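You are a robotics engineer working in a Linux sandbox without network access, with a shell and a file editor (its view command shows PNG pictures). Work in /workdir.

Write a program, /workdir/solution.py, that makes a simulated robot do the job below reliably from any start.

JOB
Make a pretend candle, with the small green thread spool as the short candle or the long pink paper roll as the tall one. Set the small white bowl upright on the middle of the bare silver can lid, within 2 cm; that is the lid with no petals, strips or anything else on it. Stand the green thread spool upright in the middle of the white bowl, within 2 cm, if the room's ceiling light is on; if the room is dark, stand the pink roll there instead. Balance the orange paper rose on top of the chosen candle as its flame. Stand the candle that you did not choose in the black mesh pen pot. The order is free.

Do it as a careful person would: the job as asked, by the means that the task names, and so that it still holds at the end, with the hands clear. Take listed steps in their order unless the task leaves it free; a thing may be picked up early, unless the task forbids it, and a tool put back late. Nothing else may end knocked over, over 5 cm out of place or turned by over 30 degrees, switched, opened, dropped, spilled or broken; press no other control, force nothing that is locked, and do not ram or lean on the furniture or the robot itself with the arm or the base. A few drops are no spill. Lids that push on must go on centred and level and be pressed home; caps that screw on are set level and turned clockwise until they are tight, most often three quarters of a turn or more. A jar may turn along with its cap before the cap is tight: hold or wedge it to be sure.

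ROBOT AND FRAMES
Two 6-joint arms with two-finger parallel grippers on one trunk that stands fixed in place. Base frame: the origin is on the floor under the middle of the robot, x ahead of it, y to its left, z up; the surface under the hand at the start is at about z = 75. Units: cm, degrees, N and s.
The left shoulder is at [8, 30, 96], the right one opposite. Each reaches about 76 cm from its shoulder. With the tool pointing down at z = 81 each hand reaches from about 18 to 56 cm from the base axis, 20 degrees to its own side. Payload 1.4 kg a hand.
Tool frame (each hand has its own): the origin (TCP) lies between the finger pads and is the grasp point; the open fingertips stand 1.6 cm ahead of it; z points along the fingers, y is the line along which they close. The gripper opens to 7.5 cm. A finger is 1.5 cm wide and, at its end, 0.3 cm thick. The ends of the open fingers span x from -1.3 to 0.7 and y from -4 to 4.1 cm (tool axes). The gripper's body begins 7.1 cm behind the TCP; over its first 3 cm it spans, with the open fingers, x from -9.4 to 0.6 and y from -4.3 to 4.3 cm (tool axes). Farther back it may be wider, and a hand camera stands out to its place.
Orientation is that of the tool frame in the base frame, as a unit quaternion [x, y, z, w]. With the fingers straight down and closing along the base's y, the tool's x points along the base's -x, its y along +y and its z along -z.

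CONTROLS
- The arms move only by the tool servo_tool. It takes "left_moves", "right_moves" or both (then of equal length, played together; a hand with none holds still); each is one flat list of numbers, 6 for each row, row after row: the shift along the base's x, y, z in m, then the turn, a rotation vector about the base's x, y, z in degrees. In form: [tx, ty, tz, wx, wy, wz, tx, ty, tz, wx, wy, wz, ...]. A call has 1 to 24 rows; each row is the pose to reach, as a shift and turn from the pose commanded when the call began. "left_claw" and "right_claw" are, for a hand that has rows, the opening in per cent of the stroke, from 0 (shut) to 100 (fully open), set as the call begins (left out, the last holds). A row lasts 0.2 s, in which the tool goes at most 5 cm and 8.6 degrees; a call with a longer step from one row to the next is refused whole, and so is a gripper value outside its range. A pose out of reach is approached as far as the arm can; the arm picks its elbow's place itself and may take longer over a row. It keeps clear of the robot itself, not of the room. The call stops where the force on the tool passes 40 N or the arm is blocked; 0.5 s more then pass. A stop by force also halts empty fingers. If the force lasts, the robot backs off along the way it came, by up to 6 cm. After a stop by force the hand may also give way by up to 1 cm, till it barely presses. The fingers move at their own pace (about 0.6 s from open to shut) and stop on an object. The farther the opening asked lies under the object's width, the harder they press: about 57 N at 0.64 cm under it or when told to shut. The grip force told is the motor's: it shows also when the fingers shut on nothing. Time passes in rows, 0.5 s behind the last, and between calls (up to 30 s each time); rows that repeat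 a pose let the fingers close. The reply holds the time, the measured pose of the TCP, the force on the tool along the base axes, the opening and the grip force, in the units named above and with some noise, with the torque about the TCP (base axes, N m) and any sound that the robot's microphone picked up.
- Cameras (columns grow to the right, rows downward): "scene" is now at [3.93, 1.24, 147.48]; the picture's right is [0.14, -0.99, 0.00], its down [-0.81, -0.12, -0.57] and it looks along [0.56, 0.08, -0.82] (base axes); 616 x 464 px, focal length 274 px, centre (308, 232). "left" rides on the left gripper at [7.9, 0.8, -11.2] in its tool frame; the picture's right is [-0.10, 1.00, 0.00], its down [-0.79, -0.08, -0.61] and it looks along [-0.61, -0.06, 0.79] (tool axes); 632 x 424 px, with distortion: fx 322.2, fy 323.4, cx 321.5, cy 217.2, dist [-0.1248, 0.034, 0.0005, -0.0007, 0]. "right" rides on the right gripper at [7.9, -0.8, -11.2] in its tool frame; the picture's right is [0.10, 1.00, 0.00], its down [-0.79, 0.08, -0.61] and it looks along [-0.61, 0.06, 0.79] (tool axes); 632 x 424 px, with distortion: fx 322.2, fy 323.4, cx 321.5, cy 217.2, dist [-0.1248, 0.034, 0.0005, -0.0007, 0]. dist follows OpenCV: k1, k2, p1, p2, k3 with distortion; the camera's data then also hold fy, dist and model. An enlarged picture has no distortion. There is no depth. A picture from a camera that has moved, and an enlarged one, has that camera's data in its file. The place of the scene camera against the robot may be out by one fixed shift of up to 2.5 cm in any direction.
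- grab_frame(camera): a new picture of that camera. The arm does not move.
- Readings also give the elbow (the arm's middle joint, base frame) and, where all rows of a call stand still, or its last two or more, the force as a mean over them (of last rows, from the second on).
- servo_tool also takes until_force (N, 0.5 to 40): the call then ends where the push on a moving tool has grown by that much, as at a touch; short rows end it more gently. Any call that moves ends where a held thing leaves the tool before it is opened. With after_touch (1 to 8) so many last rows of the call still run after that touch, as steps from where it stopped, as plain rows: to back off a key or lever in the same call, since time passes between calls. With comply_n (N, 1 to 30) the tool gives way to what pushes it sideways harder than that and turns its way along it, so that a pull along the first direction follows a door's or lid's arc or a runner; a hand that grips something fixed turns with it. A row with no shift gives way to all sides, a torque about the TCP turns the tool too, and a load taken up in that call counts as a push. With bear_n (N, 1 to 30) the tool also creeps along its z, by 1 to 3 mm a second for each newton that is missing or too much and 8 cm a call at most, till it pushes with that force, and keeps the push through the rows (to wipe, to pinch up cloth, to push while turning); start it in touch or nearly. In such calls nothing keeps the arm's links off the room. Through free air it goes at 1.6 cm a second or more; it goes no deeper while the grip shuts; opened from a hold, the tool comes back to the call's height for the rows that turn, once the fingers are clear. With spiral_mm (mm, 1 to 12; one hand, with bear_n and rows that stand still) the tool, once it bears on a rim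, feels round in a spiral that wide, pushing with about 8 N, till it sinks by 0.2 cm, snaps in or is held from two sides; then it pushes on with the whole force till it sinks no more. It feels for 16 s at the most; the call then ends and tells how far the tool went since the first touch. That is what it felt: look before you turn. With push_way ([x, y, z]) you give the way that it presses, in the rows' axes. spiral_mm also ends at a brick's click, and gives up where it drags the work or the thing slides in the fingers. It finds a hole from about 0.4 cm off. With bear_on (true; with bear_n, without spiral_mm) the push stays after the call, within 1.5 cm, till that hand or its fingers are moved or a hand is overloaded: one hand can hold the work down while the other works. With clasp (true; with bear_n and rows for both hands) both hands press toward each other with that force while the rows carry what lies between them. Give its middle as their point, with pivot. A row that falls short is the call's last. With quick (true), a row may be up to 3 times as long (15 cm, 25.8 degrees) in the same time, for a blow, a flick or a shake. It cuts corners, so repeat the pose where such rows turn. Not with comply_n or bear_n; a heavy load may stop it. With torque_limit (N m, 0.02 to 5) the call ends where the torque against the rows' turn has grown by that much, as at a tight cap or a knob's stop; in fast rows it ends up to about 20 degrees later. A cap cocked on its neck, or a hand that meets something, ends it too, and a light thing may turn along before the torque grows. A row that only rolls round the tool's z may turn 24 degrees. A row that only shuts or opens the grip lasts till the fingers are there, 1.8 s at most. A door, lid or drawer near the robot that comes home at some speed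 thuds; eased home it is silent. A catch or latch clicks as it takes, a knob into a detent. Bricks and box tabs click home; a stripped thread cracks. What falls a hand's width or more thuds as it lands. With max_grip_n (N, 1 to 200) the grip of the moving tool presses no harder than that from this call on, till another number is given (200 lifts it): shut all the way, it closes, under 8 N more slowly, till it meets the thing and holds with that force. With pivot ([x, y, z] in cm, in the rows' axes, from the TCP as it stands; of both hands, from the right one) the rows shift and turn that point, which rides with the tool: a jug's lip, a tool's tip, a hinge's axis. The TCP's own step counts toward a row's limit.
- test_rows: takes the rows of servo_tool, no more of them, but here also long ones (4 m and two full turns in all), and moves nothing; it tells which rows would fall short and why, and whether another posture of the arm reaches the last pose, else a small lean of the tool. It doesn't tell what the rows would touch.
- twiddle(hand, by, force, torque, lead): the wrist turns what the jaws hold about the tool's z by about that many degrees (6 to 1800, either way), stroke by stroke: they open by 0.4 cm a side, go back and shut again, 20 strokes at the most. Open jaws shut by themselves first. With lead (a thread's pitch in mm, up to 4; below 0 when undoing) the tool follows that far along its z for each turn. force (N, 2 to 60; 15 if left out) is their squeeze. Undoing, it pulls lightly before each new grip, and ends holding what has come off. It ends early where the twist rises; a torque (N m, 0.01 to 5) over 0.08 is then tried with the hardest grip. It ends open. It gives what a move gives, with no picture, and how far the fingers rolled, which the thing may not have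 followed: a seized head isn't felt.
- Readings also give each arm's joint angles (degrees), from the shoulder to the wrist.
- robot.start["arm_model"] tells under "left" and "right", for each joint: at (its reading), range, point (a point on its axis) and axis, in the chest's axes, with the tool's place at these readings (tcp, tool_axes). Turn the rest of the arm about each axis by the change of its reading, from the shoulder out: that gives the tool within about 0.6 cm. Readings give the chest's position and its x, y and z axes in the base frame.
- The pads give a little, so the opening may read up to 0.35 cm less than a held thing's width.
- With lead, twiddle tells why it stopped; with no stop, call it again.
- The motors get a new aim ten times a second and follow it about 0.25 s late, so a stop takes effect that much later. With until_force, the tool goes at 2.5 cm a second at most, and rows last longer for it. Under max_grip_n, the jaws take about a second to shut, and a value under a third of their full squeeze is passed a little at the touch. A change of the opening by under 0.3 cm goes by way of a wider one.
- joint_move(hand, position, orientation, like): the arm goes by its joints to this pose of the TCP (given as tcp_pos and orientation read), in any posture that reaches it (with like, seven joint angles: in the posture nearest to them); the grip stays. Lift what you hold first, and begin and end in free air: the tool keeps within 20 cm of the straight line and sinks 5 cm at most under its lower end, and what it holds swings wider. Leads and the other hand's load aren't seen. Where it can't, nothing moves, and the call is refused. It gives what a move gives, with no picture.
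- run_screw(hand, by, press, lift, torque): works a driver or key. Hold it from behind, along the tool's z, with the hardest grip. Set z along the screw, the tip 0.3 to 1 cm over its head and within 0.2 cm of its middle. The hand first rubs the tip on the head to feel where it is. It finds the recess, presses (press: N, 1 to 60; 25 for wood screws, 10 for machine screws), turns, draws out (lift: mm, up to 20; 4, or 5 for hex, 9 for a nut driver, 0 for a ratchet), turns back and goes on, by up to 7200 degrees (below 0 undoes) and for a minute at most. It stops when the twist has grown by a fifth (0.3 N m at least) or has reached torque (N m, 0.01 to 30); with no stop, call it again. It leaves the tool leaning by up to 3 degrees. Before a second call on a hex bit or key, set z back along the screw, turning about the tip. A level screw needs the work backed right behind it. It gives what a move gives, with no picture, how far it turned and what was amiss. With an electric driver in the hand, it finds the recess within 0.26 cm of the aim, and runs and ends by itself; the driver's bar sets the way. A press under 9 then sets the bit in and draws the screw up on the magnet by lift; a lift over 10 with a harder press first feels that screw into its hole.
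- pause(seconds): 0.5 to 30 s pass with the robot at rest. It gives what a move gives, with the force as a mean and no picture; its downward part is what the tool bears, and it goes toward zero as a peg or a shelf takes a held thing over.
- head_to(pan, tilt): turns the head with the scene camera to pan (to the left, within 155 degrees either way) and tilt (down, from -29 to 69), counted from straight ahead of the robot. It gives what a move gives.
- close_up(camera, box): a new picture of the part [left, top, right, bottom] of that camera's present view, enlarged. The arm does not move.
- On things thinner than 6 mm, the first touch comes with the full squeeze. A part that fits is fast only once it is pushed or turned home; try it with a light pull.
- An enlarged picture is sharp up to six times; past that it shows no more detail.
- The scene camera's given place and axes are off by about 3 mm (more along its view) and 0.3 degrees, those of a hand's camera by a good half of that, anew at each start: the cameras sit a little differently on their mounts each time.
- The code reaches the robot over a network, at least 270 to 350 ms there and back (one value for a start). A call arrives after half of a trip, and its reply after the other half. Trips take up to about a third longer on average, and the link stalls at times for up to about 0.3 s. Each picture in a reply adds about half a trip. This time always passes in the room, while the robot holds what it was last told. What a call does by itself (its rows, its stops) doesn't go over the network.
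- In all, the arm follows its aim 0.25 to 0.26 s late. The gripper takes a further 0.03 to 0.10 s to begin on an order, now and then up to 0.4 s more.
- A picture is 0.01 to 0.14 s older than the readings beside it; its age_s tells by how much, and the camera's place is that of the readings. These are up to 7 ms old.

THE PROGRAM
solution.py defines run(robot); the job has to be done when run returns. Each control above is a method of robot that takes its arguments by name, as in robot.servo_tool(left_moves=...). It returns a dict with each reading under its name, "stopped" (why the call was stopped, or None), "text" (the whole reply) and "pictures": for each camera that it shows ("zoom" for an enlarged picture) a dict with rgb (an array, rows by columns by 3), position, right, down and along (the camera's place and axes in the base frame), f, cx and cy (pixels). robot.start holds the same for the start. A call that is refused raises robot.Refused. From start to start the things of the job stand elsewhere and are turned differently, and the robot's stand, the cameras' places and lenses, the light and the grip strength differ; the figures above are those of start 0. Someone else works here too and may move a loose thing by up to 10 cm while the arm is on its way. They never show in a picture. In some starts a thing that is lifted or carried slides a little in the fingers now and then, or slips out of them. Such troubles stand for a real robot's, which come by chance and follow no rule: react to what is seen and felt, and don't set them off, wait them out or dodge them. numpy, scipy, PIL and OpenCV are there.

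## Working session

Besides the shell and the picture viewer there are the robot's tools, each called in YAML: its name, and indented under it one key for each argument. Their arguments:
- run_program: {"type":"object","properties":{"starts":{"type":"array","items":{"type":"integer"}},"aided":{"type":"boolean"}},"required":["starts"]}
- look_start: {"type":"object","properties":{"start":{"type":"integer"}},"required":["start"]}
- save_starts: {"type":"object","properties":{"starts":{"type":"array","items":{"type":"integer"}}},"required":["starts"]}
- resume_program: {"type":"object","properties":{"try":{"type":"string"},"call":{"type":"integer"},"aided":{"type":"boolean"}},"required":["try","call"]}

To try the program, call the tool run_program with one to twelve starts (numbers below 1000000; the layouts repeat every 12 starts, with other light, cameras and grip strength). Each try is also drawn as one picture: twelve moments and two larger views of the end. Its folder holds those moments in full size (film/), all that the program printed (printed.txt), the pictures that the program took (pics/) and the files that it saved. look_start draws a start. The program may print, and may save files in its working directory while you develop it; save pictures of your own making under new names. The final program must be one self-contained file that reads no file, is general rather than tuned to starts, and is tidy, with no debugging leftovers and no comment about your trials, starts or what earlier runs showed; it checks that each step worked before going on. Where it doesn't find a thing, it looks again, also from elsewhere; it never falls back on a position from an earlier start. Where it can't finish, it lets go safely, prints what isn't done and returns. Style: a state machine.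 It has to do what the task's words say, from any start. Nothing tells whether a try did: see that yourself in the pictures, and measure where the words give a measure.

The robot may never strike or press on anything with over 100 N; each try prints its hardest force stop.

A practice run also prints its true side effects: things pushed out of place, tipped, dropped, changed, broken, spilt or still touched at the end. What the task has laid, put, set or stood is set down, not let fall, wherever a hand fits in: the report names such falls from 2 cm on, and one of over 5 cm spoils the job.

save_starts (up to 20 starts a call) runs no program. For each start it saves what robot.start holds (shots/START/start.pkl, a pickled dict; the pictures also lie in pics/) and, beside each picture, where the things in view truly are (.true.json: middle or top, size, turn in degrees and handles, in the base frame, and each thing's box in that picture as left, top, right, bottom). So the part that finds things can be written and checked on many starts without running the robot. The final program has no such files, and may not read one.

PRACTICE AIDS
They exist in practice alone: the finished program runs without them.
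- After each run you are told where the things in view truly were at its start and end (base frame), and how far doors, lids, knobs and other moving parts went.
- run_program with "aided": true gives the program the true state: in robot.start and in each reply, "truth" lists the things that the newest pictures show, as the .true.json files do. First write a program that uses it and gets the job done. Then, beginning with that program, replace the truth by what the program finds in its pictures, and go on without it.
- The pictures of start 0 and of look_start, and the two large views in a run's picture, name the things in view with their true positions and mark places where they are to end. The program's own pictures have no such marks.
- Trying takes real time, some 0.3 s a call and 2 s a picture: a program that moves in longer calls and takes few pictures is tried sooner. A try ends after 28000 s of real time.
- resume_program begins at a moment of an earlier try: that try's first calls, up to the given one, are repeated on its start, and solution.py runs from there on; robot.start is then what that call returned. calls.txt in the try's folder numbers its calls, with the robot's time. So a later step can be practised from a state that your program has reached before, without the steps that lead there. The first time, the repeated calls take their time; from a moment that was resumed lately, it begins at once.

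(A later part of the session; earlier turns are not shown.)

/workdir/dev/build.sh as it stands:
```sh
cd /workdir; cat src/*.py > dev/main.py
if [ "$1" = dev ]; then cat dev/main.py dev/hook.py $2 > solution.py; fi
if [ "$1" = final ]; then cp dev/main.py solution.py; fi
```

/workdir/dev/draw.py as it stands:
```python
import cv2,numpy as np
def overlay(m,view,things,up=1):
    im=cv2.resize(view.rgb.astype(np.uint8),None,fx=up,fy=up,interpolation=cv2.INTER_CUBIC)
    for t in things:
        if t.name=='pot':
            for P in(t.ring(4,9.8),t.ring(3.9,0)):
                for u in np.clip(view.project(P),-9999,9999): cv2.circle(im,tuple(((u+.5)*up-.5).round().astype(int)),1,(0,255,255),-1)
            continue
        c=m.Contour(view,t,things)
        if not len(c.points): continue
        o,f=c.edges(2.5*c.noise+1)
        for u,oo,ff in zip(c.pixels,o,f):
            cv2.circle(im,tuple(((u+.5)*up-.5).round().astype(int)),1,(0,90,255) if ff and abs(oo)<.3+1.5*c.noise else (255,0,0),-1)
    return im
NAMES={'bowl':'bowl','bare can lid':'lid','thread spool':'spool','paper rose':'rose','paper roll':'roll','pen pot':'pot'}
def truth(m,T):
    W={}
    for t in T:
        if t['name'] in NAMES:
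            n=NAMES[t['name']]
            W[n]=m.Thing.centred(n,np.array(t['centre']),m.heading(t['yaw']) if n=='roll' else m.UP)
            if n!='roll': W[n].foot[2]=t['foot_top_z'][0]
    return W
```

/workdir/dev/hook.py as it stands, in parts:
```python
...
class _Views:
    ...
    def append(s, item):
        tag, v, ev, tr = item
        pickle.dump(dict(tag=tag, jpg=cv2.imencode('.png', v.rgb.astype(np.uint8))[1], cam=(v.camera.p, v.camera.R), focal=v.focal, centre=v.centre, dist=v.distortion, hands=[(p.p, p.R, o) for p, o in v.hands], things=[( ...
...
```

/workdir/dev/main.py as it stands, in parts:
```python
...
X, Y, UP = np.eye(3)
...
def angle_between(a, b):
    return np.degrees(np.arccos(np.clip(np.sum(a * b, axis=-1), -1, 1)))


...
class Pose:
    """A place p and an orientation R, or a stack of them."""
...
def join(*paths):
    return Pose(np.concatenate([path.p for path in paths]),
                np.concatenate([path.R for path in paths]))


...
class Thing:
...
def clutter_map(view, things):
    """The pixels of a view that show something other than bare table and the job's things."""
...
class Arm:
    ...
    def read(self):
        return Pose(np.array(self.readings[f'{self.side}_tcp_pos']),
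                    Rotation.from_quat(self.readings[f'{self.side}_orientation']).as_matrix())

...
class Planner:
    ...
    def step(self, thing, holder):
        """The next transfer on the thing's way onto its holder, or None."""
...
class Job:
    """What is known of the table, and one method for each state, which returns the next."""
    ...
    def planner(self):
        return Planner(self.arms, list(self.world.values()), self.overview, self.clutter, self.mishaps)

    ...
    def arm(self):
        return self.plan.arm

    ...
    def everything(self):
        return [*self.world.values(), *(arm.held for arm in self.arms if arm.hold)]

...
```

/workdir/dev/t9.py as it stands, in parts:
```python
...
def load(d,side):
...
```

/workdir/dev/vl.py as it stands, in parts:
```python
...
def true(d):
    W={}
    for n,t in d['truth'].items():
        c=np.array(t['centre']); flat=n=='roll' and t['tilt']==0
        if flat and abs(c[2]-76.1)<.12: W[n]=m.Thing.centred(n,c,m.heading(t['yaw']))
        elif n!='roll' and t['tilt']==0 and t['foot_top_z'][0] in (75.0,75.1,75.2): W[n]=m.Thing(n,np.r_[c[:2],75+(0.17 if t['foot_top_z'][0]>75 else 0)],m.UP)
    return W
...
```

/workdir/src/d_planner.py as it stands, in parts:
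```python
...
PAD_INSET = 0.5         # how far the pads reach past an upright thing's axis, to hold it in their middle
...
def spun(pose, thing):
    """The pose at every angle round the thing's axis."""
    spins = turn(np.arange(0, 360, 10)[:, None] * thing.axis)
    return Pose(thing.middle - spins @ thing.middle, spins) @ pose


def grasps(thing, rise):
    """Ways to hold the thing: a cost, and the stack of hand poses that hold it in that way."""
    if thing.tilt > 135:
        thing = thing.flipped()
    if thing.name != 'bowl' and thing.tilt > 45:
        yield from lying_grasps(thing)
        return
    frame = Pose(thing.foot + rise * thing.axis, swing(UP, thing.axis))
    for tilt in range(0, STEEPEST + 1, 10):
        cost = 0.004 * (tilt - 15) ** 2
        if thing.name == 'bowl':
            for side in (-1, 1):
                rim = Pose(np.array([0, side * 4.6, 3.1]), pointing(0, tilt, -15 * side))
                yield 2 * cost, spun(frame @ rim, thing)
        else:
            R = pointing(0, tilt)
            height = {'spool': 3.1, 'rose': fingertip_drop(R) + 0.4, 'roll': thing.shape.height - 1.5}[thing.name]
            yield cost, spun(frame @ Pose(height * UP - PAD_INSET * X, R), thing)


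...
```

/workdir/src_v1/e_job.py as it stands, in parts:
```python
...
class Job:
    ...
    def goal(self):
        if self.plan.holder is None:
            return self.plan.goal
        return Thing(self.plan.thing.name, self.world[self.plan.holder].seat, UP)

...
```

```bash
cd /workdir/dev && cat > t_cmp.py <<'E'
import sys,pickle,json,time,numpy as np,importlib,io,contextlib
import draw
m=importlib.import_module(sys.argv[1])
for s in range(12):
  row=[]
  for H in (m.SHORT_CANDLE,m.TALL_CANDLE):
    st=pickle.load(open(f'/workdir/shots/{s}/start.pkl','rb'))
    class R: start=st
    with contextlib.redirect_stdout(io.StringIO()): job=m.Job(R)
    T=json.load(open(f'/workdir/shots/{s}/pics/000_scene.true.json'))
    job.world=draw.truth(m,T if isinstance(T,list) else T['things'])
    job.clutter=m.clutter_map(job.overview,job.everything())
    for name,h in H.items():
        p=job.planner.step(job.world[name],job.world[h])
        row.append(f"{name[:3]}:{'--' if not p else p.arm.side[0]+str(int(round(m.angle_between(p.pick.R[:,2],-m.UP))))+('' if p.holder else '*')+(f'+{p.goal.foot[2]-75.4:.1f}' if p.holder=='pot' and name=='spool' else '')}".ljust(9))
        job.world[name]=m.Thing(name,job.world[h].seat,m.UP)
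    row.append('|')
  print(s,' '.join(row),flush=True)
E
(python3 t_cmp.py final_v1 > /tmp/a.txt 2>&1 & python3 t_cmp.py main > /tmp/b.txt 2>&1; wait; cat /tmp/a.txt; echo; cat /tmp/b.txt)
```

```text
0 bow:l25   spo:r30   ros:l30   rol:r30   | spo:r30+4.0 bow:l25   rol:l0    ros:l30   |
1 bow:l25   spo:l30   ros:r30   rol:r10   | spo:r50+4.5 bow:l25   rol:r0    ros:l40   |
2 bow:l25   spo:r30   ros:r20   rol:r10   | spo:r30+4.0 bow:l25   rol:r10   ros:r30   |
3 bow:l25   spo:l30   ros:l30   rol:l15   | spo:r40+4.0 bow:l25   rol:r0    ros:l30   |
4 bow:l18   spo:l30   ros:l20   rol:r10   | spo:r30+4.0 bow:l18   rol:r0    ros:l30   |
5 bow:l18   spo:r30   ros:r30   rol:r10   | spo:r30+4.0 bow:l18   rol:r0    ros:l30   |
6 bow:l18   spo:r30   ros:l40   rol:l0    | spo:r30+4.0 bow:l18   rol:r0    ros:l40   |
7 bow:l25   spo:l30   ros:l20   rol:r20   | spo:r30+4.0 bow:l25   rol:r10   ros:r20   |
8 bow:l25   spo:l30   ros:r30   rol:r20   | spo:r40+4.0 bow:l25   rol:r10   ros:r30   |
9 bow:l25   spo:r30   ros:r20   rol:r20   | spo:r30+4.0 bow:l25   rol:r30   ros:r30   |
10 bow:l18   spo:r30   ros:r30   rol:r20   | spo:r30+4.0 bow:l18   rol:r0    ros:l30   |
11 bow:l18   spo:l30   ros:r20   rol:r10   | spo:l40+4.0 bow:l18   rol:r20   ros:l20   |

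0 bow:l25   spo:l20   ros:l30   rol:r30   | spo:r20+3.5 bow:l25   rol:l0    ros:l30   |
1 bow:l25   spo:l20   ros:r30   rol:r10   | spo:--    bow:l25   rol:r0    ros:l40   |
2 bow:l25   spo:l30   ros:r20   rol:r10   | spo:r30+4.0 bow:l25   rol:r10   ros:r30   |
3 bow:l25   spo:l20   ros:l30   rol:l15   | spo:r40+4.5 bow:l25   rol:r0    ros:l30   |
4 bow:l18   spo:l20   ros:l20   rol:r10   | spo:r20+3.5 bow:l18   rol:r0    ros:l30   |
5 bow:l18   spo:l20   ros:r30   rol:r10   | spo:r30+4.0 bow:l18   rol:r0    ros:l30   |
6 bow:l18   spo:l20   ros:l40   rol:l0    | spo:r30+4.0 bow:l18   rol:r0    ros:l40   |
7 bow:l25   spo:l20   ros:l20   rol:r20   | spo:r20+3.5 bow:l25   rol:r10   ros:r20   |
8 bow:l25   spo:l20   ros:r30   rol:r20   | spo:r40+4.5 bow:l25   rol:r10   ros:r30   |
9 bow:l25   spo:l20   ros:r20   rol:r20   | spo:r20+3.5 bow:l25   rol:r30   ros:r30   |
10 bow:l18   spo:r20   ros:r20   rol:r20   | spo:r20+3.5 bow:l18   rol:r0    ros:l30   |
11 bow:l18   spo:l20   ros:l20   rol:r10   | spo:l40+4.5 bow:l18   rol:r20   ros:l20   |
```

```bash
cd /workdir && python3 - <<'E'
p='src/d_planner.py'; s=open(p).read()
s=s.replace('''            yield cost, spun(frame @ Pose(height * UP - PAD_INSET * X, R), thing)
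''','''            for inset, extra in ((PAD_INSET, 0), (0, 10)):
                yield cost + extra, spun(frame @ Pose(height * UP - inset * X, R), thing)
''')
open(p,'w').write(s)
E
sh dev/build.sh; cd dev; (python3 t_flip.py 0 2 5 > /tmp/a.txt 2>&1 & python3 t_cmp.py main > /tmp/b.txt 2>&1; wait; cat /tmp/b.txt /tmp/a.txt)
```

```text
Still running in the background as job /tmp/bash_jobs.1000/806f4159d1f0 (pid 2029).
```

```bash
cat /tmp/bash_jobs.1000/806f4159d1f0/stdout /tmp/bash_jobs.1000/806f4159d1f0/stderr
```

```text
0 bow:l25   spo:l20   ros:l30   rol:r30   | spo:r20+3.5 bow:l25   rol:l0    ros:l30   |
1 bow:l25   spo:l20   ros:r30   rol:r10   | spo:r50+4.5 bow:l25   rol:r0    ros:l40   |
2 bow:l25   spo:l30   ros:r20   rol:r10   | spo:r30+4.0 bow:l25   rol:r10   ros:r30   |
3 bow:l25   spo:l20   ros:l30   rol:l15   | spo:r40+4.0 bow:l25   rol:r0    ros:l30   |
4 bow:l18   spo:l20   ros:l20   rol:r10   | spo:r20+3.5 bow:l18   rol:r0    ros:l30   |
5 bow:l18   spo:l20   ros:r30   rol:r10   | spo:r30+4.0 bow:l18   rol:r0    ros:l30   |
6 bow:l18   spo:l20   ros:l40   rol:l0    | spo:r30+4.0 bow:l18   rol:r0    ros:l40   |
7 bow:l25   spo:l20   ros:l20   rol:r20   | spo:r20+3.5 bow:l25   rol:r10   ros:r20   |
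8 bow:l25   spo:l20   ros:r30   rol:r20   | spo:r40+4.0 bow:l25   rol:r10   ros:r30   |
9 bow:l25   spo:l20   ros:r20   rol:r20   | spo:r20+3.5 bow:l25   rol:r30   ros:r30   |
10 bow:l18   spo:r20   ros:r20   rol:r20   | spo:r20+3.5 bow:l18   rol:r0    ros:l30   |
11 bow:l18   spo:l20   ros:l20   rol:r10   | spo:l40+4.0 bow:l18   rol:r20   ros:l20   |
The room is lit, so the spool is the candle.
0 (10, 180, 0) [('rose l 101', 61), ('rose l 0', 0), ('rose r 0', 1)]
0 (8, 170, 90) [('rose l 101', 43), ('rose l 0', 0), ('rose r 0', 1)]
0 (0, 180, 0) [('rose l 101', 17), ('rose l 0', 0), ('rose l 0', 1)]
0 (7, 80, 180) [('rose l 0', 0), ('rose l 0', 1)]
0 (7.6, 80, 90) [('rose r 101', 11), ('rose r 0', 1), ('rose l 0', 1)]
0 (13, 80, None) [(None, 58)]
0 (2.9, 122, 0) [('spool r 0', 77), ('rose l 101', 12), ('spool l 0', 1), ('rose l 0', 0), ('rose l 0', 1)]
The room is lit, so the spool is the candle.
2 (10, 180, 0) [('rose l 101', 37), ('rose r 0', 0), ('rose r 0', 1)]
2 (8, 170, 90) [('rose r 101', 22), ('rose r 0', 0), ('rose r 0', 0)]
2 (0, 180, 0) [('rose r 101', 17), ('rose r 0', 0), ('rose r 0', 1)]
2 (7, 80, 180) [('rose r 0', 0), ('rose r 0', 1)]
2 (7.6, 80, 90) [('rose r 101', 5), ('rose r 0', 0), ('rose r 0', 1)]
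2 (13, 80, None) [('rose r 101', 5), ('rose r 0', 0), ('rose r 0', 0)]
2 (2.9, 122, 0) [('spool r 0', 48), ('rose l 101', 15), ('spool r 0', 1), ('rose l 0', 0), ('rose l 0', 1)]
The room is lit, so the spool is the candle.
5 (10, 180, 0) [('rose l 101', 41), ('rose r 0', 0), ('rose l 0', 1)]
5 (8, 170, 90) [('rose l 101', 66), ('rose r 0', 0), ('rose l 0', 1)]
5 (0, 180, 0) [('rose l 101', 17), ('rose l 0', 0), ('rose l 0', 0)]
5 (7, 80, 180) [('rose l 0', 1), ('rose l 0', 1)]
5 (7.6, 80, 90) [(None, 29)]
5 (13, 80, None) [('rose r 0', 0), ('rose r 0', 1)]
5 (2.9, 122, 0) [('spool l 0', 23), ('rose l 101', 18), ('spool l 0', 1), ('rose l 0', 0), ('rose l 0', 0)]
```

```bash
cd /workdir && sh dev/build.sh final && diff dev/final_v1.py solution.py; awk 'length>120' solution.py; grep -nE 'open\(|pickle|truth|import |print\(' solution.py; python3 - <<'E'
import ast,re
src=open('/workdir/solution.py').read(); t=ast.parse(src)
names=set()
for n in ast.walk(t):
    if isinstance(n,(ast.FunctionDef,ast.ClassDef)): names.add(n.name)
    if isinstance(n,ast.Name) and isinstance(n.ctx,ast.Store): names.add(n.id)
    if isinstance(n,ast.Attribute) and isinstance(n.ctx,ast.Store): names.add(n.attr)
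    if isinstance(n,ast.alias): names.add((n.asname or n.name).split('.')[0])
print('used once:',[n for n in sorted(names) if len(re.findall(r'\b'+n+r'\b',src))<2])
E
md5sum solution.py; wc -l solution.py
```

```text
222c222
<         return self.bottom > other.bottom + 0.3 and self.gap(other) < 0.6
---
>         return self.bottom > max(other.bottom, TABLE) + 0.3 and self.gap(other) < 0.6
685a686
>     tint = hand.tint(SHAPES[name].outlines[0][0])
690c691
<                 sample(hand.tint('pink'), hand.project(np.linspace(*pair))).mean()
---
>                 sample(tint, hand.project(np.linspace(*pair))).mean()
693,698c694,697
<         ray = np.array([head.at_height(pixels.mean(axis=0), z) for z in heights])
<         for other in patches(hand, name):
<             misses = norm(hand.project(ray) - other.mean(axis=0)) / hand.scale(ray[0])
<             if misses.min() < 2:
<                 for tilt, yaw in product((25, 60), range(0, 360, 45)):
<                     yield Thing.centred(name, ray[misses.argmin()], turn(heading(yaw) * tilt) @ UP)
---
>         ray = [Thing.centred(name, head.at_height(pixels.mean(axis=0), z), UP) for z in heights]
>         middle = max(ray, key=lambda thing: sample(tint, hand.project(thing.points())).mean()).middle
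>         for tilt, yaw in product((25, 55, 85, 120) if name == 'rose' else (25, 60), range(0, 360, 45)):
>             yield Thing.centred(name, middle, turn(heading(yaw) * tilt) @ UP)
728a728,738
> def is_reversed(view, rose):
>     """Whether the view looks squarely at a smooth foot where the rose's ridged petals should be, or vice versa."""
>     facing = rose.axis @ unit(view.eye - rose.middle)
>     span = np.arange(-1.1, 1.11, 0.1)[:, None]
>     first, second = rose.spokes(np.radians([0, 90]))
>     face = (rose.flipped() if facing > 0 else rose).foot + span[:, None] * first + span * second
>     shade = np.log(sample(view.tint('bright'), view.project(face)) + 0.05)
>     ridged = np.abs(cv2.GaussianBlur(shade, (0, 0), 0.7) - cv2.GaussianBlur(shade, (0, 0), 2)).mean() > 0.012
>     return abs(facing) > 0.6 and ridged != (facing > 0)
> 
> 
731c741
<     others = list(world.values())
---
>     views, others = [head, hand], list(world.values())
733,738c743,752
<     level = [(*settle([head, hand], guess, others), 0.12) for guess in guesses(head, name, world)]
<     slanting = [(*refit([head, hand], guess, others, LOOSE, 1.0), 0) for guess in slanting_guesses(head, hand, name)]
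<     for thing, share, bonus in level + slanting:
<         possible = thing.bottom > TABLE - 1 and all(thing.gap(other) > -0.8 for other in others)
<         if share is not None and share + bonus > best_score and possible:
<             best, best_score = thing, share + bonus
---
>     level = [(*settle(views, guess, others), 0) for guess in guesses(head, name, world)]
>     slanting = [(*refit(views, guess, others, LOOSE), 0.12) for guess in slanting_guesses(head, hand, name)]
>     for thing, share, handicap in level + slanting:
>         gaps = {'table': thing.bottom - TABLE, **{other.name: thing.gap(other) for other in others}}
>         propped = any(gaps.get(prop, np.inf) < 1 for prop in ('table', 'bowl', 'pot'))
>         possible = min(gaps.values()) > -0.9 and (propped or not handicap)
>         if share is not None and share - handicap > best_score and possible:
>             best, best_score = thing, share - handicap
>     if best and name == 'rose' and is_reversed(head, best):
>         best, _ = refit(views, best.flipped(), others, LOOSE)
938a953,955
> IN_FULL_VIEW = np.array([-1.5, 0, 11])      # where a hand camera sees a thing and all round it, in tool axes
> PAD_INSET = 0.5         # how far the pads reach past an upright thing's axis, to hold it in their middle
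> LEVEL_AXES = [heading(yaw) for yaw in range(0, 360, 30)]
951c968,970
<     if thing.lying:
---
>     if thing.tilt > 135:
>         thing = thing.flipped()
>     if thing.name != 'bowl' and thing.tilt > 45:
964c983,984
<             yield cost, spun(frame @ Pose(height * UP, R), thing)
---
>             for inset, extra in ((PAD_INSET, 0), (0, 10)):
>                 yield cost + extra, spun(frame @ Pose(height * UP - inset * X, R), thing)
973c993
<         rise = fingertip_drop(R) + 0.3 - thing.shape.radius
---
>         rise = fingertip_drop(R) + 0.3 - min(thing.shape.radius, 1.4)
980c1000
<     Where the hand would have to lie too flat, the spool is set on its edge to rock onto its foot.
---
>     Where the hand would have to lie too flat, a squat thing is set on its edge to rock onto its foot.
983,984c1003,1006
<     excess = min(angle_between(place.R[:, 2], -UP) - STEEPEST, 12)
<     if thing.name == 'spool' and not goal.lying and excess > 0:
---
>     on_table = goal.foot[2] < TABLE + 0.1
>     flattest, most = (STEEPEST, 12) if thing.name == 'spool' else (35, 35 * (thing.name == 'rose' and on_table))
>     excess = min(angle_between(place.R[:, 2], -UP) - flattest, most)
>     if not goal.lying and excess > 0:
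986c1008,1009
<         place = Pose.about(goal.foot, UP * thing.shape.radius * np.radians(excess), hinge * excess) @ place
---
>         lift = thing.shape.radius * np.sin(np.radians(excess))
>         place = Pose.about(goal.foot, lift * UP, hinge * excess) @ place
1016a1040,1042
>     def in_bowl(self, thing):
>         return any(other.name == 'bowl' and thing.rests_on(other) for other in self.things)
> 
1044c1070,1074
<         """The cost of taking or leaving the thing at each pose; infinite where it cannot be done."""
---
>         """The cost of taking or leaving the thing at each pose; infinite where it cannot be done.
> 
>         A thing never sits in the fingers quite as planned, so the limits are wider once it is held.
>         """
>         least_margin, slack = (1, 0.5) if arm.hold else (3, 0)
1050c1080
<         reached = margin > 3
---
>         reached = margin > least_margin
1052c1082,1083
<             gap = np.min([self.gap(stage[reached], opening, others) for stage in stages[:2]], axis=0)
---
>             gap = np.min([self.gap(stage[reached].shifted(slack * UP), opening, others)
>                           for stage in stages[:2]], axis=0)
1078,1079c1109
<         in_bowl = any(other.name == 'bowl' and thing.rests_on(other) for other in self.things)
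<         higher, closer = (1.3, 1.4) if deep else (0.5, 1.0) if in_bowl else (0, 0)
---
>         higher, closer = (1.3, 1.4) if deep else (0.5, 1.0) if self.in_bowl(thing) else (0, 0)
1094c1124
<     def free_spots(self, thing):
---
>     def free_spots(self, thing, axes=None):
1096,1098c1126,1127
<         laid = thing.lying or thing.name == 'roll'
<         axes = [heading(yaw) for yaw in range(0, 180, 30)] if laid else [UP]
<         rise = thing.shape.radius if laid else thing.shape.height / 2
---
>         axes = axes or (LEVEL_AXES[:6] if thing.lying or thing.name == 'roll' else [UP])
>         rise = thing.shape.radius if abs(axes[0][2]) < 0.5 else thing.shape.height / 2
1108c1137
<     def set_aside(self, thing, goal=None):
---
>     def set_aside(self, thing, goal=None, axes=None):
1110c1139
<         for spot in self.free_spots(thing):
---
>         for spot in self.free_spots(thing, axes):
1115a1145,1150
>     def turn_over(self, rose):
>         """A plan for a rose that cannot be set upright in one go: onto its side, or at least out of the bowl."""
>         on_edge = [unit(axis - 0.2 * UP) for axis in LEVEL_AXES]
>         plan = self.set_aside(rose, next(self.free_spots(rose), None), on_edge)
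>         return plan or (self.set_aside(rose, axes=[-UP]) if self.in_bowl(rose) else None)
> 
1124c1159
<                      and other is not holder and other.gap(goal) < 0.3]
---
>                      and other is not holder and (other.gap(goal) < 0.3 or other.rests_on(holder))]
1127c1162,1167
<             return self.set_aside(first)
---
>             plan = self.set_aside(first)
>             if plan is None and first.name == 'rose':
>                 plan = self.turn_over(first)
>             if plan is None and self.in_bowl(first) and self.in_bowl(holder):
>                 plan = self.set_aside(holder)
>             return plan
1138,1141c1178,1181
<         above = Thing(thing.name, thing.middle + 4 * UP, UP)
<         poses = join(*(spun(Pose(above.foot, pointing(0, tilt)), above) for tilt in (0, 20, 40)))
<         hovers = poses.shifted(HOVER * poses.way_back())
<         sights = unit(thing.middle - hovers.apply(LENS[None])[:, 0])
---
>         target = Thing.centred(thing.name, thing.middle, UP)
>         turns = [pointing(0, tilt) for tilt in (0, 20, 40)]
>         poses = join(*(spun(Pose(thing.middle - R @ IN_FULL_VIEW, R), target) for R in turns))
>         sights = unit(thing.middle - poses.apply(LENS[None])[:, 0])
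1143c1183
<         costs = np.array([self.rate(arm, poses, above, STROKE) - gain for arm in self.arms])
---
>         costs = np.array([self.rate(arm, poses, target, STROKE) - gain for arm in self.arms])
1145c1185
<         return (self.arms[side], hovers[index]) if np.isfinite(costs.min()) else (None, None)
---
>         return (self.arms[side], poses[index]) if np.isfinite(costs.min()) else (None, None)
1226c1266
<         self.doubted = set()            # things that a close look did not bear out
---
>         self.doubted = set()            # things that need a closer look after the next survey
1461a1502,1503
>                 if name == 'rose' and thing.tilt > 10:
>                     self.doubted.add(name)
1625,1626c1667
<         with suppress(Trouble):
<             arm.lower(arm.pose.shifted((TABLE - arm.held.bottom) * UP), 5.0, 0.5)
---
>         depth = 0.0
1627a1669,1673
>         while plan.goal.bottom > TABLE and all(plan.goal.gap(other) > 0.1 for other in self.world.values()):
>             depth += 0.1
>             plan.goal = arm.held.moved(STILL.shifted(-depth * UP))
>         with suppress(Trouble):
>             arm.lower(arm.pose.shifted(-depth * UP), 1.0, 1.0)
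7:from collections import Counter
8:from contextlib import suppress
9:from dataclasses import dataclass
10:from enum import Enum, auto
11:from itertools import combinations, product
13:import cv2
14:import numpy as np
15:from scipy import ndimage
16:from scipy.spatial.transform import Rotation, Slerp
1264:        print(f"The room is {'dark' if dark else 'lit'}, so the {self.holders['rose']} is the candle.")
1494:            print(f'Taking a closer look at the {name}.')
1509:        print('Looking again for:', ', '.join(self.missing()))
1543:        print(f'Moving the {name} to {target} with the {arm.side} hand.')
1679:            print(f'Not done: the {name} is not on or in the {self.holders[name]}.')
1681:            print('The candle is made and the spare one stands in the pen pot.')
1695:            print(f'Trouble while in {state.name}: {trouble}')
used once: ['__getitem__', '__matmul__', 'run']
dfeec78d16074f7faa1020608c78300b  solution.py
1698 solution.py
```

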